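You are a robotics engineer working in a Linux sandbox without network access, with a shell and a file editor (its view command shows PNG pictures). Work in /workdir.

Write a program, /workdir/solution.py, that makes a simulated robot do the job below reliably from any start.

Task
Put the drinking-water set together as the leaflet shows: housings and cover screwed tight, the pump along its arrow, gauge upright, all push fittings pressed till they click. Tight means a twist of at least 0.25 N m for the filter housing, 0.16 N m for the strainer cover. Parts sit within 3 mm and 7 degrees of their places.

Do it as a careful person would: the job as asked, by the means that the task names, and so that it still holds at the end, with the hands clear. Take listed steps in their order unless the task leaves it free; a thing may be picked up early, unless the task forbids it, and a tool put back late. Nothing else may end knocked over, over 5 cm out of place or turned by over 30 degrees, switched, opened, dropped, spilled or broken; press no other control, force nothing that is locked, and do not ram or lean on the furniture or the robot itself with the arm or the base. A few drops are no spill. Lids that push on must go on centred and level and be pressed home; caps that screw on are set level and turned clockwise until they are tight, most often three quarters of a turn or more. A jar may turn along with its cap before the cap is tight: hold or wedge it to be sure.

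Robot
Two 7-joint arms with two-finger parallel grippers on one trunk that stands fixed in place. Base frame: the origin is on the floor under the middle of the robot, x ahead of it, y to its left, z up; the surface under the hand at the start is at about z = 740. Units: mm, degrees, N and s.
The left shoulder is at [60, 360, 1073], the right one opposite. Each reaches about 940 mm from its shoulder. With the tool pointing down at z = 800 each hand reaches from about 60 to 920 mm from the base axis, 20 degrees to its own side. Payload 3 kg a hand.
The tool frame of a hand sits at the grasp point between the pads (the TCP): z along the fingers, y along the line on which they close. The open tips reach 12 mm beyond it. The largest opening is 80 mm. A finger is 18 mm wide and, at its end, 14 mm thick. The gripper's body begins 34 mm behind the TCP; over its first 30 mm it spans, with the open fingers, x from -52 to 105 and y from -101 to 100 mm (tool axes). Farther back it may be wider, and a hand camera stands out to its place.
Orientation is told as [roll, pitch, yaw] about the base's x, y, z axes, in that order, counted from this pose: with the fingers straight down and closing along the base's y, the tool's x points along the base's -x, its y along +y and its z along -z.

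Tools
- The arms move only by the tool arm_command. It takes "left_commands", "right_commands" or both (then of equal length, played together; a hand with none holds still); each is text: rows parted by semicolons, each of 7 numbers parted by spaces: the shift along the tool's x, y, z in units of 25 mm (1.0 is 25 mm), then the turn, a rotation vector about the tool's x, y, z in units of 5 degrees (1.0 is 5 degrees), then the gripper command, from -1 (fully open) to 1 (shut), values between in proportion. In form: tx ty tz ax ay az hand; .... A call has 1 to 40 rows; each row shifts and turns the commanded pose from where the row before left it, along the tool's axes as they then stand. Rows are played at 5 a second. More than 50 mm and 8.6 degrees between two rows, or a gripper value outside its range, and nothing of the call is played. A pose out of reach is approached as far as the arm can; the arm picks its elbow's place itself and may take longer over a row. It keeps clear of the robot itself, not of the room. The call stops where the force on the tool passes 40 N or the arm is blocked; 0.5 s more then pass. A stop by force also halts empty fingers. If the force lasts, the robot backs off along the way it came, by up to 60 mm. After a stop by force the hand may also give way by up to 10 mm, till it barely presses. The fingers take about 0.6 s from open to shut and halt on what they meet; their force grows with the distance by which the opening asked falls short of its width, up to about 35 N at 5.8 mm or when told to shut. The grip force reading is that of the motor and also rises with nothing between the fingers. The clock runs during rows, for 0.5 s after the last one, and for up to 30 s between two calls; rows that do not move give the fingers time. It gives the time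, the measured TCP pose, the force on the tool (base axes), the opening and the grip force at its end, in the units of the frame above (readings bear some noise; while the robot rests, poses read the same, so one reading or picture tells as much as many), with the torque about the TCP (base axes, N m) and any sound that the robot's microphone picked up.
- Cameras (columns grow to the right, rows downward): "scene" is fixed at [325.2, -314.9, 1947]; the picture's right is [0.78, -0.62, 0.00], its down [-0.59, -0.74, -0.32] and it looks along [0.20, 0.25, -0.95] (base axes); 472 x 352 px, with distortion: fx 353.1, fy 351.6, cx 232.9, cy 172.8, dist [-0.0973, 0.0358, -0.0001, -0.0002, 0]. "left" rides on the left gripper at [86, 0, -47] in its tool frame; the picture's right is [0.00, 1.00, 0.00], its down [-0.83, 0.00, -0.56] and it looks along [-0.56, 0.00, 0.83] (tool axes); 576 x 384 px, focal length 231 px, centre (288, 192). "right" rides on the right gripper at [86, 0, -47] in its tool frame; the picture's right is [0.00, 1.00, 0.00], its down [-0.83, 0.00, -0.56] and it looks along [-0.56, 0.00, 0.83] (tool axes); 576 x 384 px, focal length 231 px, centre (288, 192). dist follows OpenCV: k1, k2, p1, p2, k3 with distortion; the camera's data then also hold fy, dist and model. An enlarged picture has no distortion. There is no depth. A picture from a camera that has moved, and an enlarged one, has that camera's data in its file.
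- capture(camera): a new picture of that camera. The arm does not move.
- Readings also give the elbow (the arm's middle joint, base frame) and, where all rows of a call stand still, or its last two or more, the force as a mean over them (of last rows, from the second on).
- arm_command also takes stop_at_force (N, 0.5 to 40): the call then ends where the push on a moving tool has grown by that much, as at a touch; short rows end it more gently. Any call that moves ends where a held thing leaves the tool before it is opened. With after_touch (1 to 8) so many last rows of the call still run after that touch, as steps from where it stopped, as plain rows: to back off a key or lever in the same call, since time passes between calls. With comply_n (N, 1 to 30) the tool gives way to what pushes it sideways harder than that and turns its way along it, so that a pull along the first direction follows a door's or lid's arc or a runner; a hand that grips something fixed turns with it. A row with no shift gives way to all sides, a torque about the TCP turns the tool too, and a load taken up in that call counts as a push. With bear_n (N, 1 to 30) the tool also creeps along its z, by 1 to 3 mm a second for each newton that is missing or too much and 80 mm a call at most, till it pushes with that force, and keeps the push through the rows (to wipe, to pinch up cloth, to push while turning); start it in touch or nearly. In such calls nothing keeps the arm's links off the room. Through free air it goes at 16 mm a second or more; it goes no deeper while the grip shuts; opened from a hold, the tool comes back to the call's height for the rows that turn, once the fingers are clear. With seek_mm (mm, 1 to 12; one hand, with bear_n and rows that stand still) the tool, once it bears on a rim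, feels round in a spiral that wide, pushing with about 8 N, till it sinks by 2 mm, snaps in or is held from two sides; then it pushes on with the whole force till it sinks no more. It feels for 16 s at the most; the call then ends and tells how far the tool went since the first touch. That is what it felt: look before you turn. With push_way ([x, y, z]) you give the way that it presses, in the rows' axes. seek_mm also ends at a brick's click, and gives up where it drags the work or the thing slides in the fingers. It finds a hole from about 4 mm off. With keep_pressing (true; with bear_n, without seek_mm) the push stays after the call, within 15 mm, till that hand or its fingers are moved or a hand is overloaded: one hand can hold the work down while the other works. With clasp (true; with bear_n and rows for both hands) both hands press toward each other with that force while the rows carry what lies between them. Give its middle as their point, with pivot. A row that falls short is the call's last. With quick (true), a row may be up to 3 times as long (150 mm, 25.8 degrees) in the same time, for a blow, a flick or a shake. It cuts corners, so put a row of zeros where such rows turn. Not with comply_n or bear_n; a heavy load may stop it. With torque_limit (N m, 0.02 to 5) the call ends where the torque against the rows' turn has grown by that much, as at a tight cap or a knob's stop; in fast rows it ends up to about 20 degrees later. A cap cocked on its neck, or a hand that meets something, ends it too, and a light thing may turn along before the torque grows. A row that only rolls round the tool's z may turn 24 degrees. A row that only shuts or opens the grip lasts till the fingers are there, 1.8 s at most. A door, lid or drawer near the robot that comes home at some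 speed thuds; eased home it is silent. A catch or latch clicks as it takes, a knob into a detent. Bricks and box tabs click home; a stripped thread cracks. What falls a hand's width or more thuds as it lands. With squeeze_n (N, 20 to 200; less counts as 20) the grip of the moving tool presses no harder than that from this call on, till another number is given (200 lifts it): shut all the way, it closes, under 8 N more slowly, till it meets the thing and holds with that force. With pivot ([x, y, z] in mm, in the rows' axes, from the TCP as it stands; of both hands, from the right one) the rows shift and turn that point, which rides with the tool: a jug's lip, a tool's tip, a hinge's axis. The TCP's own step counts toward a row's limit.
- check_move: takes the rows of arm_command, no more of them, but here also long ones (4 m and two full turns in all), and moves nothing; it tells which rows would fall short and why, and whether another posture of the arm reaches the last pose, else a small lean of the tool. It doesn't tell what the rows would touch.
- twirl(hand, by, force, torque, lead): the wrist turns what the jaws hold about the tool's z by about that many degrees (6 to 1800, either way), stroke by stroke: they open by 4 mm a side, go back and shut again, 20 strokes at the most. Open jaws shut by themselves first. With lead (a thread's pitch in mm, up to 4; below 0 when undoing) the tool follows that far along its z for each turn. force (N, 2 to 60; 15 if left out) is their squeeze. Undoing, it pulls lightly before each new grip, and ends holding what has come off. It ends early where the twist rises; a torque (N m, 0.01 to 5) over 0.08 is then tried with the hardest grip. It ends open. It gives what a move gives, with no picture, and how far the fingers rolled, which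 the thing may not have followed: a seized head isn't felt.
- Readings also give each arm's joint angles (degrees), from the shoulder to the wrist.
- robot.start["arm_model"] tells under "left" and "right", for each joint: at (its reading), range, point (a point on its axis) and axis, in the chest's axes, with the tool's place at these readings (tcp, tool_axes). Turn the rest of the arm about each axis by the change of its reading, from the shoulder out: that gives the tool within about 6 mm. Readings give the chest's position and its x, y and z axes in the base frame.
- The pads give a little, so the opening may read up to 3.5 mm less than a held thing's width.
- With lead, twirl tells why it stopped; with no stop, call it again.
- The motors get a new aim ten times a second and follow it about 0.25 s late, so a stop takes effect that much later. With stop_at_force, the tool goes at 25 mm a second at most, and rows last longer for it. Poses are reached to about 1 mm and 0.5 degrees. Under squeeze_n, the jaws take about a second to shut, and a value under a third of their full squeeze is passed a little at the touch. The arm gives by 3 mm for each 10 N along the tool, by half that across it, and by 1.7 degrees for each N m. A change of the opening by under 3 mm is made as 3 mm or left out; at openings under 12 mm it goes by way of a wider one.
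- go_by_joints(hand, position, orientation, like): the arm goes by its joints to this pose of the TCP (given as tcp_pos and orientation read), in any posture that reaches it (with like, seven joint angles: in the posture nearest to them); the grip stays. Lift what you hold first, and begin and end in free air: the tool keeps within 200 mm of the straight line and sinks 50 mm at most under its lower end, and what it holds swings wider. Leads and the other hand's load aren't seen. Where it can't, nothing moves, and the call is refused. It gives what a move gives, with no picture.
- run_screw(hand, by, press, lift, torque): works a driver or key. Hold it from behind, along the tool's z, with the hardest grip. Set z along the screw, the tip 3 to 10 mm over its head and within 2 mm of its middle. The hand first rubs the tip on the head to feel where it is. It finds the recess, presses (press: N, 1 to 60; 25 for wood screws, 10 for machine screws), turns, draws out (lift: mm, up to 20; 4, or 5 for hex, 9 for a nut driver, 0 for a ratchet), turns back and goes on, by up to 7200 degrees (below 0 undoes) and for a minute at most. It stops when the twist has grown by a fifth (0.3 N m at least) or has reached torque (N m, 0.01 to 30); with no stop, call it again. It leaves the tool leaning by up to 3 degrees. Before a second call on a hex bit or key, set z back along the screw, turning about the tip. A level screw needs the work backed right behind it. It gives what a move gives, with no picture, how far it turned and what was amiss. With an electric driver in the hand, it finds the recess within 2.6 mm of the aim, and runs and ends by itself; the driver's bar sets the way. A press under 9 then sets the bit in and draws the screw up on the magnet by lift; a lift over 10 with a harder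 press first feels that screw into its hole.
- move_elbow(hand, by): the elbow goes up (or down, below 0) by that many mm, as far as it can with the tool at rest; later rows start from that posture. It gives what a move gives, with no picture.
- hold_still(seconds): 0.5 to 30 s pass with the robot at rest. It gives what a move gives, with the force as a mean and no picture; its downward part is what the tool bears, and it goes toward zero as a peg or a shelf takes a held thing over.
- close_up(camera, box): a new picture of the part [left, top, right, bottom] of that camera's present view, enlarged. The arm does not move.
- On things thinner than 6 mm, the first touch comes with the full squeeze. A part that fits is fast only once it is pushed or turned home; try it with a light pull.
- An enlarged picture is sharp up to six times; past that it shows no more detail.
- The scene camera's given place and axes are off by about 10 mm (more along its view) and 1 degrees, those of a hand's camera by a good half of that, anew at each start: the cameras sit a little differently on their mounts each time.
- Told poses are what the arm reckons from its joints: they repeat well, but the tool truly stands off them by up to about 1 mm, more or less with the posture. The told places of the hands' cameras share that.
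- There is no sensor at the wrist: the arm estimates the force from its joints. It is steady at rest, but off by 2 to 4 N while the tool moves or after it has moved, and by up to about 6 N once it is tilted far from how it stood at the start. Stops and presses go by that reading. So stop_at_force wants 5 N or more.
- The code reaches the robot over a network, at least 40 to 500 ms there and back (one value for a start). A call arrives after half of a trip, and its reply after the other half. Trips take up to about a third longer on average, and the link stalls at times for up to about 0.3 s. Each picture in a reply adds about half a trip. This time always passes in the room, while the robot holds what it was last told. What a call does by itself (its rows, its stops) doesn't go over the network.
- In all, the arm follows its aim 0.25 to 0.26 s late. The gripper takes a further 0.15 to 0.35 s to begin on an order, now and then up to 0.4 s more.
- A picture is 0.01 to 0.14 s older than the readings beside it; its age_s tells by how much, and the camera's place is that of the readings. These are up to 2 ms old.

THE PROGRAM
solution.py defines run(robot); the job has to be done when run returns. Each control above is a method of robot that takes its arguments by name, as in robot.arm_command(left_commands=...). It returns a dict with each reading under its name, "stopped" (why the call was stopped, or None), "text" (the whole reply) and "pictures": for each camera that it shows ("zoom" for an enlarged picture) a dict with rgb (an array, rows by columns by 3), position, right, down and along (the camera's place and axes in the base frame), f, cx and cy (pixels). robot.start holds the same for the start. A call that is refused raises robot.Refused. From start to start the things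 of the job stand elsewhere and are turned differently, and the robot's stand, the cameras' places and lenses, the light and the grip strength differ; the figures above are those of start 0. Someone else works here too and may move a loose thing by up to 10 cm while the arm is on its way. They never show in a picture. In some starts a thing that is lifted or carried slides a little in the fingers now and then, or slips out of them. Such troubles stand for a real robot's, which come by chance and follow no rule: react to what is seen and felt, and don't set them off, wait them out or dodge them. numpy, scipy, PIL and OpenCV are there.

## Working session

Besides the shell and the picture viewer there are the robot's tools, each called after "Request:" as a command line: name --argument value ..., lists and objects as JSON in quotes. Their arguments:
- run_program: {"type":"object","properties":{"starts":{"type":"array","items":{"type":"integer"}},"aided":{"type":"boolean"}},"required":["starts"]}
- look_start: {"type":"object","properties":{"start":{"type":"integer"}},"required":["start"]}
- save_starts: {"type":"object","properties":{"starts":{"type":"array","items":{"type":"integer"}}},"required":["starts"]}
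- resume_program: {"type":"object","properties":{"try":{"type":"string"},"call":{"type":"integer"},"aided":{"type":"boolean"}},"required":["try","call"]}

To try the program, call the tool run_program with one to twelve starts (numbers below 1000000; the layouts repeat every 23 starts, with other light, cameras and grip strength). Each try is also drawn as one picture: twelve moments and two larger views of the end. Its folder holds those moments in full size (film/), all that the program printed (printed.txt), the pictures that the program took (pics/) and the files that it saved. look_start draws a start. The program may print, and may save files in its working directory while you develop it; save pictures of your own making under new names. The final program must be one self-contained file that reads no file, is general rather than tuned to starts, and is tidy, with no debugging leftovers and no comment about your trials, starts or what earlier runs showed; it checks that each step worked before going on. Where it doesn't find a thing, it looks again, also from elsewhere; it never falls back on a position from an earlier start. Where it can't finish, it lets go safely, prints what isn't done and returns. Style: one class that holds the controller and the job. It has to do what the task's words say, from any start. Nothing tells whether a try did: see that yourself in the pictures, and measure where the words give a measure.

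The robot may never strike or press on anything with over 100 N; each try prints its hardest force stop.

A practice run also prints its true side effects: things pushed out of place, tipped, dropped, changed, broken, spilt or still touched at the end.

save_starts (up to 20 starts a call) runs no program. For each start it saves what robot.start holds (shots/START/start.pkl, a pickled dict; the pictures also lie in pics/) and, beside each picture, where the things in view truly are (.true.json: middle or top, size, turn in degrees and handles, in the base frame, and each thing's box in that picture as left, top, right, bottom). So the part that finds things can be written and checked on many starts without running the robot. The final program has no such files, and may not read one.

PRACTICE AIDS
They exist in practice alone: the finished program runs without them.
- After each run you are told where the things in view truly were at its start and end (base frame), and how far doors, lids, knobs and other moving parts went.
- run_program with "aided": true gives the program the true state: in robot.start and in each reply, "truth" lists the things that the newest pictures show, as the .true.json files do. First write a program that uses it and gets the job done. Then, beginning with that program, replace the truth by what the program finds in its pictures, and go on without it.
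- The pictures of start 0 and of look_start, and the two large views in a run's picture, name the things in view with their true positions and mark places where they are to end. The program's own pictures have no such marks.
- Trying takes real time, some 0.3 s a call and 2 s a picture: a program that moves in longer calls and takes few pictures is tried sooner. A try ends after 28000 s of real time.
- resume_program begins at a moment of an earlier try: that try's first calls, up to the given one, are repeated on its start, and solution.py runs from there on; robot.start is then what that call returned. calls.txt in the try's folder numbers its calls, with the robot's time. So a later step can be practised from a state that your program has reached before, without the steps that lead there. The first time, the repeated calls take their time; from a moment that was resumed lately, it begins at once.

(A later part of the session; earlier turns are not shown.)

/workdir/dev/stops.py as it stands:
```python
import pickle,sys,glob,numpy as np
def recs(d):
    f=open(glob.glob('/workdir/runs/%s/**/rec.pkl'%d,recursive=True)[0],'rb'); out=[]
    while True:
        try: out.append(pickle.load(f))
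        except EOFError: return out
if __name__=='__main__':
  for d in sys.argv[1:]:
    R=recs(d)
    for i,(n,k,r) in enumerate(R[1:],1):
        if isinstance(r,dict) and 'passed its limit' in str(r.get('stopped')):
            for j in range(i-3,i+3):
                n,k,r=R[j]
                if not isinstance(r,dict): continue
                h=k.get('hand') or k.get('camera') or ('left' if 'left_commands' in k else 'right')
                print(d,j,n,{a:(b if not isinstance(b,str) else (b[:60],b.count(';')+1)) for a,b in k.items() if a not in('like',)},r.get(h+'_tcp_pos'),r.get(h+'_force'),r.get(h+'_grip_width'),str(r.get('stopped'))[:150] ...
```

Request:
run_program --starts '[220,221,222,223,224,225,226,227,228,229,230,231]'

```text
start 220: the program ran to its end; ended at 1438 s after 823 calls; force stops 0; side effects: none; picture: runs/092_start220/film.png
truly, at the start (base frame, mm): seal ring middle [550.0, 354.0, 750.0], turned -63.0 degrees; white cartridge middle [471.0, 88.0, 775.0], turned 98.0 degrees; seal ring middle [631.0, 394.0, 750.0], turned -63.0 degrees; black cartridge middle [824.0, 182.0, 775.0], turned -93.0 degrees; seal ring middle [711.0, 435.0, 750.0], turned -63.0 degrees; orange cartridge middle [493.0, 25.0, 775.0], turned 75.0 degrees; strainer mesh middle [534.0, 138.0, 757.0], turned -95.0 degrees; filter housing middle [766.0, -485.0, 768.0], turned -91.0 degrees; filter housing middle [826.0, -334.0, 768.0], turned -95.0 degrees; filter housing middle [670.0, 251.0, 768.0], turned 101.0 degrees; strainer cover middle [397.0, 81.0, 760.0], turned 141.0 degrees; water pump middle [811.0, -70.0, 765.0], turned -130.0 degrees; link pipe middle [424.0, -491.0, 748.0], turned -4.0 degrees; blue hose tail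 middle [424.0, -32.0, 749.0], turned -130.0 degrees; link pipe middle [707.0, -296.0, 748.0], turned 9.0 degrees; green hose tail middle [397.0, -342.0, 749.0], turned -13.0 degrees
truly, at the end (base frame, mm): seal ring middle [711.0, -50.0, 766.0], turned 118.0 degrees; white cartridge middle [712.0, 37.0, 819.0], turned 52.0 degrees; seal ring middle [713.0, -139.0, 766.0], turned 64.0 degrees; black cartridge middle [713.0, -50.0, 819.0], turned -106.0 degrees; seal ring middle [711.0, 39.0, 766.0], turned -158.0 degrees; orange cartridge middle [713.0, -138.0, 819.0], turned -53.0 degrees; strainer mesh middle [626.0, 86.0, 795.0], turned -81.0 degrees; filter housing middle [712.0, -50.0, 821.0], turned -49.0 degrees; filter housing middle [712.0, -138.0, 821.0], turned -80.0 degrees; filter housing middle [712.0, 38.0, 821.0], turned 73.0 degrees; strainer cover middle [625.0, 87.0, 792.0], turned 91.0 degrees; water pump middle [625.0, -50.0, 789.0], turned -90.0 degrees; link pipe middle [625.0, 5.0, 820.0], turned 90.0 degrees; blue hose tail middle [712.0, 102.0, 794.0], turned -15.0 degrees; link pipe middle [625.0, -106.0, 820.0], turned 90.0 degrees; green hose tail middle [712.0, -202.0, 794.0], turned -165.0 degrees
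seal ring: in place
seal ring: in place
seal ring: in place
white cartridge: in place
black cartridge: in place
orange cartridge: in place
filter housing: in place
filter housing: in place
filter housing: in place
strainer mesh: in place
strainer cover: in place
pump: in place
link pipe: in place
link pipe: in place
blue hose tail: in place
green hose tail: in place
gauge: in place
the set is together

start 221: the program ran to its end; ended at 1470 s after 824 calls; force stops 0; side effects: none; picture: runs/092_start221/film.png
truly, at the start (base frame, mm): seal ring middle [501.0, 312.0, 750.0], turned -71.0 degrees; white cartridge middle [872.0, 299.0, 775.0], turned 76.0 degrees; seal ring middle [586.0, 342.0, 750.0], turned -71.0 degrees; black cartridge middle [824.0, 54.0, 775.0], turned -50.0 degrees; seal ring middle [671.0, 372.0, 750.0], turned -71.0 degrees; orange cartridge middle [564.0, 202.0, 775.0], turned -70.0 degrees; strainer mesh middle [683.0, 191.0, 757.0], turned -42.0 degrees; filter housing middle [834.0, -464.0, 768.0], turned -54.0 degrees; filter housing middle [698.0, -405.0, 768.0], turned 92.0 degrees; filter housing middle [845.0, 423.0, 768.0], turned -109.0 degrees; strainer cover middle [496.0, -3.0, 760.0], turned -150.0 degrees; water pump middle [955.0, -329.0, 765.0], turned -95.0 degrees; link pipe middle [455.0, -96.0, 748.0], turned 170.0 degrees; blue hose tail middle [660.0, -272.0, 749.0], turned 75.0 degrees; link pipe middle [760.0, -285.0, 748.0], turned -33.0 degrees; green hose tail middle [471.0, -486.0, 749.0], turned 79.0 degrees
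truly, at the end (base frame, mm): seal ring middle [711.0, -50.0, 766.0], turned -172.0 degrees; white cartridge middle [713.0, 37.0, 819.0], turned 109.0 degrees; seal ring middle [712.0, -138.0, 766.0], turned 70.0 degrees; black cartridge middle [713.0, -50.0, 819.0], turned -12.0 degrees; seal ring middle [712.0, 37.0, 766.0], turned -169.0 degrees; orange cartridge middle [713.0, -138.0, 819.0], turned 140.0 degrees; strainer mesh middle [625.0, 88.0, 795.0], turned -57.0 degrees; filter housing middle [712.0, -50.0, 821.0], turned -78.0 degrees; filter housing middle [712.0, -138.0, 821.0], turned -77.0 degrees; filter housing middle [712.0, 38.0, 821.0], turned 81.0 degrees; strainer cover middle [625.0, 87.0, 792.0], turned 78.0 degrees; water pump middle [625.0, -50.0, 789.0], turned -90.0 degrees; link pipe middle [625.0, 5.0, 820.0], turned 90.0 degrees; blue hose tail middle [712.0, 102.0, 794.0], turned -146.0 degrees; link pipe middle [625.0, -106.0, 820.0], turned 90.0 degrees; green hose tail middle [712.0, -202.0, 794.0], turned -159.0 degrees
seal ring: in place
seal ring: in place
seal ring: in place
white cartridge: in place
black cartridge: in place
orange cartridge: in place
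filter housing: in place
filter housing: in place
filter housing: in place
strainer mesh: in place
strainer cover: in place
pump: in place
link pipe: in place
link pipe: in place
blue hose tail: in place
green hose tail: in place
gauge: in place
the set is together

start 222: the program ran to its end; ended at 1884 s after 881 calls; force stops 0; side effects: none; picture: runs/092_start222/film.png
truly, at the start (base frame, mm): seal ring middle [597.0, 455.0, 750.0], turned -77.0 degrees; white cartridge middle [846.0, 254.0, 775.0], turned 23.0 degrees; seal ring middle [685.0, 475.0, 750.0], turned -77.0 degrees; black cartridge middle [473.0, 546.0, 775.0], turned -147.0 degrees; seal ring middle [773.0, 495.0, 750.0], turned -77.0 degrees; orange cartridge middle [639.0, 369.0, 775.0], turned -151.0 degrees; strainer mesh middle [848.0, 435.0, 757.0], turned -8.0 degrees; filter housing middle [517.0, -71.0, 768.0], turned -156.0 degrees; filter housing middle [837.0, -5.0, 768.0], turned -95.0 degrees; filter housing middle [881.0, 363.0, 768.0], turned -135.0 degrees; strainer cover middle [714.0, 314.0, 760.0], turned -26.0 degrees; water pump middle [665.0, -455.0, 765.0], turned -130.0 degrees; link pipe middle [814.0, -380.0, 748.0], turned -107.0 degrees; blue hose tail middle [819.0, -119.0, 749.0], turned -25.0 degrees; link pipe middle [729.0, -166.0, 749.0], turned 170.0 degrees; green hose tail middle [424.0, -111.0, 749.0], turned 74.0 degrees
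truly, at the end (base frame, mm): seal ring middle [761.0, 50.0, 766.0], turned -152.0 degrees; white cartridge middle [762.0, 139.0, 819.0], turned 56.0 degrees; seal ring middle [763.0, -38.0, 766.0], turned 61.0 degrees; black cartridge middle [763.0, 50.0, 819.0], turned 59.0 degrees; seal ring middle [761.0, 138.0, 766.0], turned -152.0 degrees; orange cartridge middle [762.0, -38.0, 819.0], turned 73.0 degrees; strainer mesh middle [674.0, 187.0, 795.0], turned 67.0 degrees; filter housing middle [762.0, 50.0, 821.0], turned -137.0 degrees; filter housing middle [762.0, 138.0, 821.0], turned -171.0 degrees; filter housing middle [762.0, -38.0, 821.0], turned -86.0 degrees; strainer cover middle [675.0, 187.0, 792.0], turned 91.0 degrees; water pump middle [675.0, 50.0, 789.0], turned -90.0 degrees; link pipe middle [675.0, 105.0, 820.0], turned 90.0 degrees; blue hose tail middle [819.0, -119.0, 749.0], turned -25.0 degrees; link pipe middle [728.0, -9.0, 784.0], turned -160.0 degrees; green hose tail middle [424.0, -111.0, 749.0], turned 74.0 degrees
seal ring: in place
seal ring: in place
seal ring: in place
white cartridge: in place
black cartridge: in place
orange cartridge: in place
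filter housing: in place
filter housing: in place
filter housing: in place
strainer mesh: in place
strainer cover: in place
pump: in place
link pipe: in place
looking for the link pipe
the link pipe sits badly in the fingers
looking for the link pipe
the arm was stopped: stopped in row 8 (right hand): the held thing left the tool; the commanded pose is now the measured one
looking for the link pipe
looking for the link pipe
looking for the link pipe
stopped: there is no way to fetch the link pipe
not done: link pipe, blue hose tail, green hose tail, gauge

start 223: the program ran to its end; ended at 1708 s after 903 calls; force stops 0; side effects: none; picture: runs/092_start223/film.png
truly, at the start (base frame, mm): seal ring middle [565.0, 355.0, 750.0], turned -90.0 degrees; white cartridge middle [541.0, 425.0, 775.0], turned -101.0 degrees; seal ring middle [655.0, 355.0, 750.0], turned -90.0 degrees; black cartridge middle [443.0, -27.0, 775.0], turned 78.0 degrees; seal ring middle [745.0, 355.0, 750.0], turned -90.0 degrees; orange cartridge middle [618.0, 190.0, 775.0], turned 137.0 degrees; strainer mesh middle [824.0, 418.0, 757.0], turned -65.0 degrees; filter housing middle [798.0, -320.0, 768.0], turned -67.0 degrees; filter housing middle [924.0, -421.0, 768.0], turned 76.0 degrees; filter housing middle [815.0, 272.0, 768.0], turned -19.0 degrees; strainer cover middle [489.0, 170.0, 760.0], turned -82.0 degrees; water pump middle [407.0, -158.0, 765.0], turned -90.0 degrees; link pipe middle [409.0, -374.0, 748.0], turned 103.0 degrees; blue hose tail middle [536.0, -2.0, 749.0], turned -170.0 degrees; link pipe middle [686.0, -395.0, 748.0], turned -18.0 degrees; green hose tail middle [509.0, -292.0, 749.0], turned 25.0 degrees
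truly, at the end (base frame, mm): seal ring middle [713.0, -50.0, 766.0], turned 115.0 degrees; white cartridge middle [711.0, 38.0, 819.0], turned -123.0 degrees; seal ring middle [713.0, -139.0, 766.0], turned 61.0 degrees; black cartridge middle [712.0, -49.0, 819.0], turned -4.0 degrees; seal ring middle [712.0, 38.0, 766.0], turned -145.0 degrees; orange cartridge middle [713.0, -138.0, 819.0], turned -25.0 degrees; strainer mesh middle [625.0, 86.0, 795.0], turned 144.0 degrees; filter housing middle [712.0, -50.0, 821.0], turned -42.0 degrees; filter housing middle [712.0, -138.0, 821.0], turned -92.0 degrees; filter housing middle [712.0, 38.0, 821.0], turned 74.0 degrees; strainer cover middle [625.0, 87.0, 792.0], turned 93.0 degrees; water pump middle [625.0, -50.0, 789.0], turned -90.0 degrees; link pipe middle [625.0, 5.0, 820.0], turned 90.0 degrees; blue hose tail middle [712.0, 102.0, 794.0], turned 30.0 degrees; link pipe middle [625.0, -105.0, 820.0], turned 90.0 degrees; green hose tail middle [712.0, -202.0, 794.0], turned 150.0 degrees
seal ring: in place
seal ring: in place
seal ring: in place
white cartridge: in place
black cartridge: in place
orange cartridge: in place
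filter housing: in place
looking for the filter housing
filter housing: in place
filter housing: in place
the arm was stopped: stopped in row 3 (left hand): the held thing left the tool; the commanded pose is now the measured one
looking for the strainer mesh
strainer mesh: in place
strainer cover: in place
pump: in place
link pipe: in place
the link pipe sits badly in the fingers
looking for the link pipe
link pipe: in place
blue hose tail: in place
green hose tail: in place
gauge: in place
the set is together

start 224: the program ran to its end; ended at 1648 s after 808 calls; force stops 0; side effects: none; picture: runs/092_start224/film.png
truly, at the start (base frame, mm): seal ring middle [557.0, 268.0, 750.0], turned -95.0 degrees; white cartridge middle [462.0, 19.0, 775.0], turned -175.0 degrees; seal ring middle [646.0, 260.0, 750.0], turned -95.0 degrees; black cartridge middle [469.0, 233.0, 775.0], turned 10.0 degrees; seal ring middle [736.0, 252.0, 750.0], turned -95.0 degrees; orange cartridge middle [532.0, -146.0, 775.0], turned -179.0 degrees; strainer mesh middle [403.0, 42.0, 757.0], turned -111.0 degrees; filter housing middle [958.0, -408.0, 768.0], turned -21.0 degrees; filter housing middle [800.0, -633.0, 768.0], turned -39.0 degrees; filter housing middle [590.0, 147.0, 768.0], turned -168.0 degrees; strainer cover middle [736.0, 369.0, 760.0], turned -149.0 degrees; water pump middle [760.0, -426.0, 765.0], turned 169.0 degrees; link pipe middle [461.0, -364.0, 748.0], turned 170.0 degrees; blue hose tail middle [469.0, -486.0, 749.0], turned -91.0 degrees; link pipe middle [685.0, -562.0, 748.0], turned 139.0 degrees; green hose tail middle [455.0, -148.0, 749.0], turned -59.0 degrees
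truly, at the end (base frame, mm): seal ring middle [712.0, -237.0, 766.0], turned 157.0 degrees; white cartridge middle [712.0, -62.0, 819.0], turned 90.0 degrees; seal ring middle [712.0, -151.0, 766.0], turned 64.0 degrees; black cartridge middle [712.0, -150.0, 819.0], turned -131.0 degrees; seal ring middle [712.0, -62.0, 766.0], turned -158.0 degrees; orange cartridge middle [712.0, -238.0, 819.0], turned -174.0 degrees; strainer mesh middle [626.0, -14.0, 795.0], turned -108.0 degrees; filter housing middle [712.0, -238.0, 821.0], turned -92.0 degrees; filter housing middle [712.0, -150.0, 821.0], turned -63.0 degrees; filter housing middle [712.0, -62.0, 821.0], turned 89.0 degrees; strainer cover middle [625.0, -13.0, 792.0], turned 77.0 degrees; water pump middle [625.0, -150.0, 789.0], turned -90.0 degrees; link pipe middle [625.0, -95.0, 820.0], turned 90.0 degrees; blue hose tail middle [712.0, 2.0, 794.0], turned 0.0 degrees; link pipe middle [625.0, -205.0, 820.0], turned 90.0 degrees; green hose tail middle [712.0, -302.0, 794.0], turned -164.0 degrees
seal ring: in place
seal ring: in place
seal ring: in place
white cartridge: in place
black cartridge: in place
orange cartridge: in place
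filter housing: in place
filter housing: in place
filter housing: in place
strainer mesh: in place
strainer cover: in place
pump: in place
link pipe: in place
link pipe: in place
blue hose tail: in place
green hose tail: in place
gauge: in place
the set is together

start 225: the program ran to its end; ended at 1413 s after 786 calls; force stops 1, the hardest at 40 N; side effects: none; picture: runs/092_start225/film.png
truly, at the start (base frame, mm): seal ring middle [529.0, 300.0, 750.0], turned -103.0 degrees; white cartridge middle [720.0, 431.0, 775.0], turned 85.0 degrees; seal ring middle [617.0, 279.0, 750.0], turned -103.0 degrees; black cartridge middle [367.0, 158.0, 775.0], turned -157.0 degrees; seal ring middle [704.0, 258.0, 750.0], turned -103.0 degrees; orange cartridge middle [932.0, 355.0, 775.0], turned 107.0 degrees; strainer mesh middle [503.0, 99.0, 757.0], turned -11.0 degrees; filter housing middle [540.0, -202.0, 768.0], turned -94.0 degrees; filter housing middle [866.0, -531.0, 768.0], turned -39.0 degrees; filter housing middle [802.0, 18.0, 768.0], turned -91.0 degrees; strainer cover middle [803.0, 236.0, 760.0], turned -12.0 degrees; water pump middle [748.0, -441.0, 765.0], turned -119.0 degrees; link pipe middle [351.0, -381.0, 748.0], turned 137.0 degrees; blue hose tail middle [788.0, -276.0, 749.0], turned -86.0 degrees; link pipe middle [654.0, -572.0, 748.0], turned -18.0 degrees; green hose tail middle [466.0, -349.0, 749.0], turned 76.0 degrees
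truly, at the end (base frame, mm): seal ring middle [712.0, -138.0, 766.0], turned 55.0 degrees; white cartridge middle [711.0, 38.0, 819.0], turned 74.0 degrees; seal ring middle [712.0, -50.0, 766.0], turned -159.0 degrees; black cartridge middle [712.0, -50.0, 819.0], turned 86.0 degrees; seal ring middle [712.0, 38.0, 766.0], turned -163.0 degrees; orange cartridge middle [712.0, -138.0, 819.0], turned 97.0 degrees; strainer mesh middle [625.0, 86.0, 795.0], turned -4.0 degrees; filter housing middle [712.0, -138.0, 821.0], turned -61.0 degrees; filter housing middle [712.0, 38.0, 821.0], turned -137.0 degrees; filter housing middle [712.0, -50.0, 821.0], turned -152.0 degrees; strainer cover middle [625.0, 87.0, 792.0], turned 91.0 degrees; water pump middle [625.0, -50.0, 789.0], turned -90.0 degrees; link pipe middle [625.0, 5.0, 820.0], turned 90.0 degrees; blue hose tail middle [712.0, 102.0, 794.0], turned -14.0 degrees; link pipe middle [625.0, -106.0, 820.0], turned 90.0 degrees; green hose tail middle [712.0, -202.0, 794.0], turned -165.0 degrees
seal ring: in place
seal ring: in place
seal ring: in place
white cartridge: in place
black cartridge: in place
orange cartridge: in place
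filter housing: in place
looking for the filter housing
filter housing: in place
filter housing: in place
strainer mesh: in place
strainer cover: in place
pump: in place
link pipe: in place
link pipe: in place
blue hose tail: in place
green hose tail: in place
gauge: in place
the set is together

start 226: the program ran to its end; ended at 1677 s after 903 calls; force stops 0; side effects: none; picture: runs/092_start226/film.png
truly, at the start (base frame, mm): seal ring middle [575.0, 188.0, 750.0], turned -94.0 degrees; white cartridge middle [778.0, -179.0, 775.0], turned 65.0 degrees; seal ring middle [665.0, 182.0, 750.0], turned -94.0 degrees; black cartridge middle [479.0, 207.0, 775.0], turned 172.0 degrees; seal ring middle [755.0, 177.0, 750.0], turned -94.0 degrees; orange cartridge middle [481.0, -149.0, 775.0], turned 53.0 degrees; strainer mesh middle [734.0, 76.0, 757.0], turned 101.0 degrees; filter housing middle [784.0, -432.0, 768.0], turned 156.0 degrees; filter housing middle [740.0, -671.0, 768.0], turned -73.0 degrees; filter housing middle [434.0, -30.0, 768.0], turned 173.0 degrees; strainer cover middle [709.0, 12.0, 760.0], turned 123.0 degrees; water pump middle [695.0, -552.0, 765.0], turned -85.0 degrees; link pipe middle [471.0, -371.0, 748.0], turned 149.0 degrees; blue hose tail middle [652.0, -442.0, 752.0], turned -77.0 degrees; link pipe middle [443.0, -586.0, 748.0], turned 75.0 degrees; green hose tail middle [808.0, -373.0, 749.0], turned -13.0 degrees
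truly, at the end (base frame, mm): seal ring middle [711.0, -338.0, 766.0], turned 142.0 degrees; white cartridge middle [712.0, -163.0, 819.0], turned 96.0 degrees; seal ring middle [712.0, -162.0, 766.0], turned -149.0 degrees; black cartridge middle [712.0, -249.0, 819.0], turned 114.0 degrees; seal ring middle [712.0, -251.0, 766.0], turned -122.0 degrees; orange cartridge middle [712.0, -338.0, 819.0], turned 68.0 degrees; strainer mesh middle [625.0, -114.0, 795.0], turned -9.0 degrees; filter housing middle [712.0, -250.0, 822.0], turned -54.0 degrees; filter housing middle [712.0, -338.0, 821.0], turned -20.0 degrees; filter housing middle [712.0, -162.0, 821.0], turned -62.0 degrees; strainer cover middle [625.0, -113.0, 792.0], turned 108.0 degrees; water pump middle [625.0, -250.0, 789.0], turned -90.0 degrees; link pipe middle [625.0, -306.0, 820.0], turned 90.0 degrees; blue hose tail middle [712.0, -98.0, 794.0], turned 23.0 degrees; link pipe middle [625.0, -195.0, 820.0], turned 90.0 degrees; green hose tail middle [712.0, -402.0, 794.0], turned 123.0 degrees
looking for the blue hose tail
looking for the blue hose tail
seal ring: in place
seal ring: in place
seal ring: in place
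white cartridge: in place
black cartridge: in place
orange cartridge: in place
filter housing: in place
filter housing: in place
looking for the filter housing
filter housing: in place
strainer mesh: in place
strainer cover: in place
pump: in place
link pipe: in place
link pipe: in place
blue hose tail: in place
looking for the green hose tail
green hose tail: in place
gauge: in place
the set is together

start 227: the program ran to its end; ended at 1844 s after 853 calls; force stops 0; side effects: none; picture: runs/092_start227/film.png
truly, at the start (base frame, mm): seal ring middle [598.0, 443.0, 750.0], turned -99.0 degrees; white cartridge middle [840.0, 259.0, 775.0], turned -34.0 degrees; seal ring middle [687.0, 430.0, 750.0], turned -99.0 degrees; black cartridge middle [530.0, 292.0, 775.0], turned 115.0 degrees; seal ring middle [776.0, 417.0, 750.0], turned -99.0 degrees; orange cartridge middle [854.0, 123.0, 775.0], turned -101.0 degrees; strainer mesh middle [404.0, 347.0, 757.0], turned -16.0 degrees; filter housing middle [446.0, -282.0, 768.0], turned 140.0 degrees; filter housing middle [812.0, -47.0, 768.0], turned -118.0 degrees; filter housing middle [644.0, 548.0, 768.0], turned 179.0 degrees; strainer cover middle [472.0, 218.0, 760.0], turned 164.0 degrees; water pump middle [744.0, -243.0, 765.0], turned 8.0 degrees; link pipe middle [437.0, -55.0, 748.0], turned -5.0 degrees; blue hose tail middle [656.0, -224.0, 749.0], turned -90.0 degrees; link pipe middle [884.0, -401.0, 748.0], turned 149.0 degrees; green hose tail middle [487.0, -126.0, 749.0], turned -177.0 degrees
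truly, at the end (base frame, mm): seal ring middle [713.0, 0.0, 766.0], turned -60.0 degrees; white cartridge middle [712.0, 88.0, 819.0], turned 10.0 degrees; seal ring middle [713.0, 87.0, 766.0], turned 148.0 degrees; black cartridge middle [711.0, 0.0, 819.0], turned 100.0 degrees; seal ring middle [712.0, -88.0, 766.0], turned -164.0 degrees; orange cartridge middle [713.0, -88.0, 819.0], turned -99.0 degrees; strainer mesh middle [625.0, 138.0, 795.0], turned -66.0 degrees; filter housing middle [712.0, -88.0, 821.0], turned -77.0 degrees; filter housing middle [712.0, 88.0, 821.0], turned -131.0 degrees; filter housing middle [712.0, 0.0, 821.0], turned -136.0 degrees; strainer cover middle [625.0, 137.0, 792.0], turned 90.0 degrees; water pump middle [625.0, 0.0, 789.0], turned -90.0 degrees; link pipe middle [625.0, 55.0, 820.0], turned 90.0 degrees; blue hose tail middle [712.0, 152.0, 794.0], turned -18.0 degrees; link pipe middle [625.0, -55.0, 820.0], turned 90.0 degrees; green hose tail middle [712.0, -152.0, 794.0], turned -166.0 degrees
seal ring: in place
the seal ring has slipped out
looking for the seal ring
seal ring: in place
seal ring: in place
white cartridge: in place
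black cartridge: in place
orange cartridge: in place
filter housing: in place
filter housing: in place
filter housing: in place
strainer mesh: in place
strainer cover: in place
pump: in place
link pipe: in place
link pipe: in place
blue hose tail: in place
green hose tail: in place
gauge: in place
the set is together

start 228: the program ran to its end; ended at 1810 s after 942 calls; force stops 0; side effects: none; picture: runs/092_start228/film.png
truly, at the start (base frame, mm): seal ring middle [567.0, 323.0, 750.0], turned -94.0 degrees; white cartridge middle [467.0, 44.0, 775.0], turned 52.0 degrees; seal ring middle [656.0, 316.0, 750.0], turned -94.0 degrees; black cartridge middle [796.0, 79.0, 775.0], turned 82.0 degrees; seal ring middle [746.0, 309.0, 750.0], turned -94.0 degrees; orange cartridge middle [797.0, 190.0, 775.0], turned 73.0 degrees; strainer mesh middle [589.0, 165.0, 757.0], turned -54.0 degrees; filter housing middle [838.0, -347.0, 768.0], turned -78.0 degrees; filter housing middle [659.0, -557.0, 768.0], turned -21.0 degrees; filter housing middle [896.0, 262.0, 768.0], turned -141.0 degrees; strainer cover middle [787.0, -33.0, 760.0], turned 11.0 degrees; water pump middle [732.0, -343.0, 765.0], turned -137.0 degrees; link pipe middle [465.0, -116.0, 748.0], turned 9.0 degrees; blue hose tail middle [553.0, -83.0, 749.0], turned -32.0 degrees; link pipe middle [381.0, -192.0, 748.0], turned -148.0 degrees; green hose tail middle [746.0, -462.0, 749.0], turned 159.0 degrees
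truly, at the end (base frame, mm): seal ring middle [713.0, -139.0, 766.0], turned 68.0 degrees; white cartridge middle [711.0, 38.0, 819.0], turned 80.0 degrees; seal ring middle [712.0, -50.0, 766.0], turned -169.0 degrees; black cartridge middle [713.0, -50.0, 819.0], turned 37.0 degrees; seal ring middle [712.0, 37.0, 766.0], turned -170.0 degrees; orange cartridge middle [713.0, -138.0, 819.0], turned -5.0 degrees; strainer mesh middle [624.0, 87.0, 795.0], turned -39.0 degrees; filter housing middle [712.0, -50.0, 822.0], turned -54.0 degrees; filter housing middle [712.0, 38.0, 821.0], turned -134.0 degrees; filter housing middle [712.0, -138.0, 821.0], turned -60.0 degrees; strainer cover middle [625.0, 87.0, 792.0], turned 84.0 degrees; water pump middle [625.0, -50.0, 789.0], turned -90.0 degrees; link pipe middle [625.0, -106.0, 820.0], turned 90.0 degrees; blue hose tail middle [712.0, 102.0, 794.0], turned -15.0 degrees; link pipe middle [625.0, 5.0, 820.0], turned 90.0 degrees; green hose tail middle [712.0, -202.0, 794.0], turned -165.0 degrees
seal ring: in place
seal ring: in place
seal ring: in place
white cartridge: in place
black cartridge: in place
orange cartridge: in place
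filter housing: in place
looking for the filter housing
filter housing: in place
filter housing: in place
strainer mesh: in place
strainer cover: in place
the arm was stopped: stopped in row 3 (right hand): the held thing left the tool; the commanded pose is now the measured one
looking for the pump
pump: in place
link pipe: in place
link pipe: in place
blue hose tail: in place
green hose tail: in place
gauge: in place
the set is together

start 229: the program ran to its end; ended at 1704 s after 901 calls; force stops 0; side effects: none; picture: runs/092_start229/film.png
truly, at the start (base frame, mm): seal ring middle [569.0, 282.0, 750.0], turned -99.0 degrees; white cartridge middle [591.0, 69.0, 775.0], turned -102.0 degrees; seal ring middle [658.0, 268.0, 750.0], turned -99.0 degrees; black cartridge middle [657.0, 352.0, 775.0], turned 21.0 degrees; seal ring middle [747.0, 254.0, 750.0], turned -99.0 degrees; orange cartridge middle [535.0, -104.0, 775.0], turned -86.0 degrees; strainer mesh middle [581.0, -25.0, 757.0], turned 2.0 degrees; filter housing middle [773.0, -496.0, 768.0], turned -104.0 degrees; filter housing middle [953.0, -495.0, 768.0], turned 12.0 degrees; filter housing middle [920.0, 216.0, 768.0], turned -176.0 degrees; strainer cover middle [875.0, -72.0, 760.0], turned 7.0 degrees; water pump middle [833.0, -392.0, 765.0], turned 37.0 degrees; link pipe middle [854.0, -225.0, 748.0], turned -64.0 degrees; blue hose tail middle [416.0, -404.0, 749.0], turned 67.0 degrees; link pipe middle [617.0, -313.0, 748.0], turned -78.0 degrees; green hose tail middle [491.0, -454.0, 749.0], turned -144.0 degrees
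truly, at the end (base frame, mm): seal ring middle [762.0, -239.0, 766.0], turned -139.0 degrees; white cartridge middle [762.0, -63.0, 819.0], turned 115.0 degrees; seal ring middle [762.0, -62.0, 766.0], turned 69.0 degrees; black cartridge middle [762.0, -150.0, 819.0], turned -145.0 degrees; seal ring middle [763.0, -151.0, 766.0], turned -118.0 degrees; orange cartridge middle [762.0, -238.0, 819.0], turned -116.0 degrees; strainer mesh middle [675.0, -13.0, 795.0], turned 10.0 degrees; filter housing middle [762.0, -62.0, 821.0], turned -136.0 degrees; filter housing middle [762.0, -150.0, 821.0], turned -93.0 degrees; filter housing middle [762.0, -238.0, 821.0], turned -124.0 degrees; strainer cover middle [675.0, -13.0, 792.0], turned 82.0 degrees; water pump middle [675.0, -150.0, 789.0], turned -90.0 degrees; link pipe middle [675.0, -95.0, 820.0], turned 90.0 degrees; blue hose tail middle [762.0, 2.0, 794.0], turned 0.0 degrees; link pipe middle [675.0, -206.0, 820.0], turned 90.0 degrees; green hose tail middle [762.0, -302.0, 794.0], turned -179.0 degrees
seal ring: in place
seal ring: in place
seal ring: in place
white cartridge: in place
black cartridge: in place
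orange cartridge: in place
the filter housing has slipped out
looking for the filter housing
filter housing: in place
filter housing: in place
the arm was stopped: stopped in row 5 (left hand): the held thing left the tool; the commanded pose is now the measured one
looking for the filter housing
filter housing: in place
strainer mesh: in place
strainer cover: in place
pump: in place
link pipe: in place
link pipe: in place
blue hose tail: in place
green hose tail: in place
gauge: in place
the set is together

start 230: the program ran to its end; ended at 1737 s after 917 calls; force stops 0; side effects: none; picture: runs/092_start230/film.png
truly, at the start (base frame, mm): seal ring middle [522.0, 329.0, 750.0], turned -96.0 degrees; white cartridge middle [604.0, 225.0, 775.0], turned -85.0 degrees; seal ring middle [612.0, 319.0, 750.0], turned -96.0 degrees; black cartridge middle [384.0, 249.0, 775.0], turned -12.0 degrees; seal ring middle [701.0, 309.0, 750.0], turned -96.0 degrees; orange cartridge middle [819.0, 322.0, 775.0], turned -74.0 degrees; strainer mesh middle [583.0, 463.0, 757.0], turned 6.0 degrees; filter housing middle [918.0, -346.0, 768.0], turned 166.0 degrees; filter housing middle [815.0, -208.0, 768.0], turned -89.0 degrees; filter housing middle [466.0, 149.0, 768.0], turned 35.0 degrees; strainer cover middle [528.0, -16.0, 760.0], turned -29.0 degrees; water pump middle [715.0, -421.0, 765.0], turned -146.0 degrees; link pipe middle [449.0, -337.0, 748.0], turned -78.0 degrees; blue hose tail middle [456.0, -80.0, 749.0], turned 45.0 degrees; link pipe middle [890.0, -476.0, 748.0], turned 110.0 degrees; green hose tail middle [817.0, -488.0, 749.0], turned 60.0 degrees
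truly, at the end (base frame, mm): seal ring middle [712.0, 38.0, 766.0], turned -166.0 degrees; white cartridge middle [712.0, 38.0, 819.0], turned -99.0 degrees; seal ring middle [713.0, -50.0, 766.0], turned 91.0 degrees; black cartridge middle [713.0, -50.0, 819.0], turned -143.0 degrees; seal ring middle [713.0, -139.0, 766.0], turned 64.0 degrees; orange cartridge middle [713.0, -138.0, 819.0], turned -153.0 degrees; strainer mesh middle [625.0, 88.0, 795.0], turned -30.0 degrees; filter housing middle [712.0, -138.0, 821.0], turned -87.0 degrees; filter housing middle [712.0, -50.0, 821.0], turned -49.0 degrees; filter housing middle [712.0, 38.0, 821.0], turned 73.0 degrees; strainer cover middle [625.0, 87.0, 792.0], turned 90.0 degrees; water pump middle [625.0, -50.0, 789.0], turned -90.0 degrees; link pipe middle [625.0, 5.0, 820.0], turned 90.0 degrees; blue hose tail middle [712.0, 102.0, 794.0], turned -15.0 degrees; link pipe middle [625.0, -106.0, 820.0], turned -90.0 degrees; green hose tail middle [712.0, -202.0, 794.0], turned 110.0 degrees
seal ring: in place
seal ring: in place
seal ring: in place
white cartridge: in place
black cartridge: in place
orange cartridge: in place
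filter housing: in place
filter housing: in place
filter housing: in place
strainer mesh: in place
strainer cover: in place
pump: in place
link pipe: in place
the arm was stopped: stopped in row 6 (left hand): the held thing left the tool; the commanded pose is now the measured one
looking for the link pipe
link pipe: in place
blue hose tail: in place
looking for the green hose tail
green hose tail: in place
gauge: in place
the set is together

start 231: the program ran to its end; ended at 1899 s after 1013 calls; force stops 0; side effects: none; picture: runs/092_start231/film.png
truly, at the start (base frame, mm): seal ring middle [564.0, 361.0, 750.0], turned -104.0 degrees; white cartridge middle [521.0, -32.0, 775.0], turned -39.0 degrees; seal ring middle [651.0, 338.0, 750.0], turned -104.0 degrees; black cartridge middle [657.0, 173.0, 775.0], turned -168.0 degrees; seal ring middle [738.0, 316.0, 750.0], turned -104.0 degrees; orange cartridge middle [523.0, 68.0, 775.0], turned 119.0 degrees; strainer mesh middle [827.0, 278.0, 757.0], turned 40.0 degrees; filter housing middle [797.0, -226.0, 768.0], turned 49.0 degrees; filter housing middle [741.0, -537.0, 768.0], turned 88.0 degrees; filter housing middle [764.0, 163.0, 768.0], turned -162.0 degrees; strainer cover middle [575.0, 204.0, 760.0], turned -115.0 degrees; water pump middle [851.0, -485.0, 765.0], turned -174.0 degrees; link pipe middle [514.0, -238.0, 748.0], turned 122.0 degrees; blue hose tail middle [806.0, -331.0, 749.0], turned -98.0 degrees; link pipe middle [702.0, -404.0, 748.0], turned 16.0 degrees; pressure gauge middle [587.0, -591.0, 760.0], turned 15.0 degrees
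truly, at the end (base frame, mm): seal ring middle [712.0, -187.0, 766.0], turned 70.0 degrees; white cartridge middle [712.0, -12.0, 819.0], turned -23.0 degrees; seal ring middle [712.0, -13.0, 766.0], turned -164.0 degrees; black cartridge middle [713.0, -100.0, 819.0], turned 71.0 degrees; seal ring middle [713.0, -100.0, 766.0], turned 89.0 degrees; orange cartridge middle [712.0, -189.0, 819.0], turned -2.0 degrees; strainer mesh middle [625.0, 38.0, 795.0], turned 20.0 degrees; filter housing middle [712.0, -188.0, 821.0], turned -59.0 degrees; filter housing middle [712.0, -12.0, 821.0], turned -63.0 degrees; filter housing middle [712.0, -100.0, 821.0], turned -51.0 degrees; strainer cover middle [625.0, 37.0, 792.0], turned 91.0 degrees; water pump middle [625.0, -100.0, 789.0], turned -90.0 degrees; link pipe middle [625.0, -156.0, 820.0], turned 90.0 degrees; blue hose tail middle [712.0, 52.0, 794.0], turned -14.0 degrees; link pipe middle [625.0, -44.0, 820.0], turned 90.0 degrees; green hose tail middle [712.0, -252.0, 794.0], turned -147.0 degrees
seal ring: in place
seal ring: in place
seal ring: in place
the arm was stopped: stopped in row 3 (left hand): the held thing left the tool; the commanded pose is now the measured one
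looking for the white cartridge
white cartridge: in place
black cartridge: in place
the arm was stopped: stopped in row 4 (right hand): the held thing left the tool; the commanded pose is now the measured one
looking for the orange cartridge
the arm was stopped: stopped in row 4 (left hand): the held thing left the tool; the commanded pose is now the measured one
looking for the orange cartridge
orange cartridge: in place
filter housing: in place
looking for the filter housing
filter housing: in place
filter housing: in place
strainer mesh: in place
strainer cover: in place
pump: in place
link pipe: in place
link pipe: in place
blue hose tail: in place
looking for the green hose tail
green hose tail: in place
gauge: in place
the set is together
```

```bash
cd /workdir; export OMP_NUM_THREADS=1; for s in 222 223; do (python3 dev/tplay.py 092_start$s > /dev/null 2>&1; cp /tmp/tp_092_start$s/trace.txt runs/092_start$s/replay.txt) & done; wait; awk '/> mount.* 13 link/,0' runs/092_start222/replay.txt | awk '/fit pic/{if($2==p&&$4<=b)next; if($2!=p)b=0; p=$2; b=$4} {print}' | cut -c1-210; ls runs/092_start222/film
```

```text
Still running in the background as job /tmp/bash_jobs.1000/1368e10ba752 (pid 9860).
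```

```bash
cd /workdir; free -m; ps aux | grep tplay | head; tail -3 /tmp/tp_092_start222/trace.txt | cut -c1-200;  tail -3 /tmp/tp_092_start223/trace.txt | cut -c1-200; tail -5 runs/092_start222/calls.txt; cat /tmp/bash_jobs.1000/1368e10ba752/stdout | head -120
```

```text
               total        used        free      shared  buff/cache   available
Mem:            3984         823        3001          13         438        3161
Swap:              0           0           0
agent     9889  0.0  0.0   4320  2616 ?        S    10:10   0:00 grep tplay
    > look_round t=1776 c=863 [ 673.2 -635.4  779.8]
    match link pipe None
    > look_round t=1789 c=868 [728.6 -10.9 740. ]
gauge: in place
the set is together
cpu 124 calls 903
877 1841.2 s capture
878 1847.4 s go_by_joints
879 1847.6 s capture
880 1879.7 s arm_command
881 1883.5 s go_by_joints
```

```bash
cd /workdir; awk '/> mount.* 13 link/,0' /tmp/tp_092_start222/trace.txt | awk '/fit pic/{if($2==p&&$4<=b)next; if($2!=p)b=0; p=$2; b=$4} {print}' | cut -c1-210; ls runs/092_start222/pics/*.png | tail -4; echo; awk '/> mount.* 13 link/,/> mount.* 14/' runs/092_start223/replay.txt | awk '/fit pic/{if($2==p&&$4<=b)next; if($2!=p)b=0; p=$2; b=$4} {print}' | cut -c1-210 | head -30
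```

```text
> mount t=1301 c=657 13 link pipe
  > bring t=1301 c=657 link pipe right 0>0 mode 41 cost 8.3 last False from [ 724.  -184.9  750.9] ax[20. 98.  0.] yaw64 to [529.8 -16.9 748. ] ax[-50.  87.   0.] yaw120
      fit pic66  score 0.42 [-0.1  0.4 -0.   0.1 -0.1  0.2]
      > seek t=1309 c=662 link pipe
looking for the link pipe
        > look_round t=1309 c=662 [ 724.  -184.9  740. ]
        match link pipe 0.68 0.45 True [ 724.8 -185.6  750.1] ax[17. 98.  0.] yaw104
        match link pipe 0.66 0.51 True [ 724.8 -185.4  746.7] ax[17. 97. 15.] yaw-88
        match link pipe 0.48 0.36 True [660.    4.7 805.8] ax[-29. -24. -93.] yaw-178
        match link pipe 0.49 0.30 False [667.6 -15.3 822.1] ax[-29. -21. -93.] yaw-177
      < seek False [ 724.8 -185.6  750.1] ax[17. 98.  0.] yaw104
    < take False [ 724.8 -185.6  750.1] ax[17. 98.  0.] yaw104 w 79.6
  < bring False
  > bring t=1317 c=667 link pipe right 0>0 mode 41 cost 8.3 last False from [ 724.8 -185.6  750.1] ax[17. 98.  0.] yaw104 to [529.8 -16.9 748. ] ax[-50.  87.   0.] yaw120
      fit pic69  score 0.42 [ 0.1  1.4  0.2  0.  -0.1 -1.2]
      . arm_command {'squeeze_n': 200} c=676 t=1360.5 tcp [ 728.8 -158.7  756.6] F [ 0.2 -0.3  0.3] w 69.7 heard None rolled None STOP None
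    < take True [ 724.5 -184.1  750.3] ax[19. 98.  0.] yaw42 w 69.7
    fit pic70  score 0.41 [-1.2  0.6 -0.1 -0.1 -0.9  0.1]
    fit pic70  score 0.52 [ 0.3  0.3  0.1 -0.8 -8.7 -0.4]
    fit pic70  score 0.64 [ -4.4   0.4  -2.8  -1.3 -14.6  -0.9]
    > replan_held t=1367 c=681 grip off [ 1.3 -0.3  2.7] [ 1.3 14.6  0.9]
the link pipe sits badly in the fingers
  fit pic71  score 0.63 [-0.1  0.1 -0.  -0.   0.1 -0. ]
  fit pic71  score 0.64 [-0.1  0.1 -0.1 -0.1 12.  -0.1]
  > set_down t=1371 c=683 
    < lower True off [-0.3  0.1 -0.4] F [-2.8 -2.5  5.8]
  > seek t=1390 c=697 link pipe
looking for the link pipe
    > look_round t=1390 c=697 [540.1 -98.8 740. ]
    match link pipe 0.65 0.60 True [ 540.4 -100.   748. ] ax[ -2. 100.  -0.] yaw-57
  < seek False [ 540.4 -100.   748. ] ax[ -2. 100.  -0.] yaw-57
  > bring t=1396 c=702 link pipe right 42h>48l mode 31 cost 3.4 last True from [ 540.4 -100.   748. ] ax[ -2. 100.  -0.] yaw-57 to [674.5  -5.4 804. ] ax[  0.   0. 100.] yaw-0
      fit pic74  score 0.65 [-0.6 -0.3  0.   0.   0.  -0. ]
      . arm_command {'squeeze_n': 200} c=711 t=1409.3 tcp [538.9 -72.6 757.1] F [-3.6 -0.7 -0.3] w 69.4 heard None rolled None STOP None
    < take True [ 539.9 -100.3  748. ] ax[ -2. 100.  -0.] yaw-58 w 69.4
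    . arm_command {} c=716 t=1419.4 tcp [665.4  -5.8 911.6] F [ 2.3 -1.3  3.8] w 5.1 heard None rolled None STOP the held thing left the tool; the commanded pose
the arm was stopped: stopped in row 8 (right hand): the held thing left the tool; the commanded pose is now the measured one
  > seek t=1421 c=717 link pipe
looking for the link pipe
    > look_round t=1421 c=717 [674.4  -5.7 740. ]
    match link pipe None
    match link pipe 0.12 0.12 False [ 858.8 -646.5  779. ] ax[  -0.    0. -100.] yaw-108
    > look_round t=1459 c=739 [ 858.8 -646.5  779. ]
    match link pipe None
    match link pipe None
    > look_round t=1494 c=759 [674.4  -5.7 740. ]
    match link pipe 0.38 0.24 False [714.   22.  770.6] ax[ 49. -87.  10.] yaw175
    match link pipe 0.44 0.35 True [728.6 -10.9 803.3] ax[ -4.  27. -96.] yaw-71
    match link pipe 0.42 0.16 False [804.1 -83.6 783.9] ax[-66.  67.  35.] yaw149
  < seek False [728.6 -10.9 803.3] ax[ -4.  27. -96.] yaw-71
  > pluck t=1506 c=765 link pipe left 6h w 10 open 29 at [-1.8 22.5 -4.5] y [ 1.   0.1 -0.2]
      fit pic96  score 0.39 [ 0.1  0.1 -1.2 -0.3  1.9  1.8]
      > seek t=1542 c=769 link pipe
looking for the link pipe
        > look_round t=1542 c=769 [728.6 -10.9 740. ]
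        match link pipe None
        match link pipe 0.15 0.14 False [ 943.9 -651.1  779. ] ax[   0.   -0. -100.] yaw-91
        > look_round t=1577 c=790 [ 943.9 -651.1  779. ]
        match link pipe None
        match link pipe 0.13 0.12 False [ 422.2 -649.4  779.1] ax[  -0.   -0. -100.] yaw-92
        > look_round t=1609 c=809 [ 422.2 -649.4  779.1]
        match link pipe None
        > look_round t=1619 c=814 [728.6 -10.9 740. ]
        match link pipe 0.44 0.22 False [769.4 152.7 756.9] ax[-3. 97. 23.] yaw76
        match link pipe 0.59 0.21 False [793.  185.1 797.8] ax[ 14. -33. -93.] yaw-176
        match link pipe 0.38 0.32 True [673.5 136.5 823. ] ax[-14. -14. -98.] yaw-171
        > look_round t=1633 c=820 [793.  185.1 797.8]
        match link pipe 0.29 0.18 False [782.7 -19.9 759.7] ax[-11.  -8.  99.] yaw-137
        match link pipe 0.41 0.24 False [657.1  77.3 767.6] ax[56. 11. 82.] yaw-168
        match link pipe 0.41 0.24 False [687.6  35.5 785.3] ax[ 9. 22. 97.] yaw-172
      < seek True [728.6 -10.9 803.3] ax[ -4.  27. -96.] yaw-71
    < take False [728.6 -10.9 803.3] ax[ -4.  27. -96.] yaw-71 w 79.9
  < pluck [728.6 -10.9 803.3] ax[ -4.  27. -96.] yaw-71
  > seek t=1676 c=825 link pipe
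looking for the link pipe
    > look_round t=1676 c=825 [728.6 -10.9 740. ]
    match link pipe None
    match link pipe 0.12 0.14 False [ 929.3 -636.   780.3] ax[   0.    0. -100.] yaw-89
    > look_round t=1740 c=844 [ 929.3 -636.   780.3]
    match link pipe None
    match link pipe 0.11 0.12 False [ 673.2 -635.4  779.8] ax[   0.    0. -100.] yaw-89
    > look_round t=1776 c=863 [ 673.2 -635.4  779.8]
    match link pipe None
    > look_round t=1789 c=868 [728.6 -10.9 740. ]
runs/092_start222/pics/931_right.png
runs/092_start222/pics/933_right.png
runs/092_start222/pics/936_left.png
runs/092_start222/pics/938_left.png

> mount t=1329 c=665 13 link pipe
  > bring t=1329 c=665 link pipe right 0>0 mode 44 cost 10.4 last False from [ 693.3 -377.   748.1] ax[-32. -95.  -0.] yaw99 to [510.2 193.1 748. ] ax[50. 87.  0.] yaw60
      fit pic67  score 0.68 [-0.4 -0.5  0.7 -0.  -0.2  0.5]
      . arm_command {'squeeze_n': 200} c=677 t=1347.9 tcp [ 683.4 -406.3  754.7] F [-0.3 -1.1  0.7] w 8.8 heard None rolled None STOP None
    < take True [ 692.8 -377.5  748.9] ax[-31. -95.  -0.] yaw29 w 8.8
    fit pic68  score 0.43 [ 0.1 -0.  -0.8  0.4 -0.  -0.1]
    fit pic68  score 0.69 [ 0.3  0.5 -0.9  5.3  0.3 -0.4]
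    > replan_held t=1357 c=682 grip off [0.8 0.  0.4] [-5.3 -0.3  0.3]
the link pipe sits badly in the fingers
  fit pic69  score 0.68 [ 0.1 -0.  -0.3  0.1  0.1 -0. ]
  > set_down t=1360 c=684 
    < lower True off [-0.1  0.   0.4] F [-1.5 -2.9  7.5]
  > seek t=1378 c=695 link pipe
looking for the link pipe
    > look_round t=1378 c=695 [460.4 139.8 740. ]
    match link pipe 0.63 0.64 True [460.3 140.2 749.1] ax[100.   1.  -0.] yaw169
  < seek False [460.3 140.2 749.1] ax[100.   1.  -0.] yaw169
  > bring t=1386 c=701 link pipe left 42h>48l mode 4 cost 3.8 last True from [460.3 140.2 749.1] ax[100.   1.  -0.] yaw169 to [ 626.3 -105.3  804.6] ax[  0.  -0. 100.] yaw-0
      fit pic72  score 0.69 [-0.7 -0.4 -0.5  0.  -0.1  0.1]
      . arm_command {'squeeze_n': 200} c=713 t=1406.2 tcp [487.2 140.3 757.1] F [-0.1 -0.2  0.2] w 69.6 heard None rolled None STOP None
    < take True [459.6 139.7 748.6] ax[100.   1.   0.] yaw37 w 69.6
    fit pic73  score 0.64 [ 0.1  0.4 -0.3 -0.2 -0.5 -0. ]
    fit pic73 plate score 0.63 [-1.4  0.2  0.7 -0.  -0.   0.1]
    < lower True off [ 0.5  0.  -3.4] F [ 0.5 -0.1  3.6]
  < bring True
    fit pic74  score 0.71 [ 0.8 -0.5 -2.1  0.3 -0.5  1. ]
    > press t=1428 c=727 
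      fit pic75 plate score 0.62 [ 0.2  0.  -0.1  0.   0.  -0.1]
      . arm_command {'stop_at_force': 6} c=737 t=1443.3 tcp [ 625.8 -105.4  850.9] F [ 0.2 -0.2  3.4] w 0.0 heard None rolled None STOP the force on the tool changed by as much as was 
      . arm_command {'bear_n': 16, 'push_way': [-0.0034906514152237317, 0.006981217765734762, 0.9999695385116512]} c=738 t=1445.6 tcp [ 626.3 -106.2  850.7] F [-4.   2.6 17.6] w 0.0 heard None rolled None STOP 
```

```bash
cd /workdir; pkill -f tplay.py; sleep 1; python3 - <<'E'
import cv2,glob,numpy as np
fs=sorted(glob.glob('/tmp/tp_092_start222/f096_*')); f2=sorted(glob.glob('/tmp/tp_092_start222/f069_*'))
import sys; sys.path.insert(0,'dev')
from stops import recs
R=recs('092_start222'); ims=[]
for i in range(759,770):
    n,k,r=R[i]
    if n=='capture': ims.append(list(r['pictures'].values())[0]['rgb'][:,:,::-1])
ims.append(cv2.imread(fs[0]))
cv2.imwrite('/tmp/v1.png',cv2.resize(np.vstack([np.hstack(ims[:2]),np.hstack(ims[2:4])]),None,fx=1.3,fy=1.3))
E
```

```text
(no output)
```

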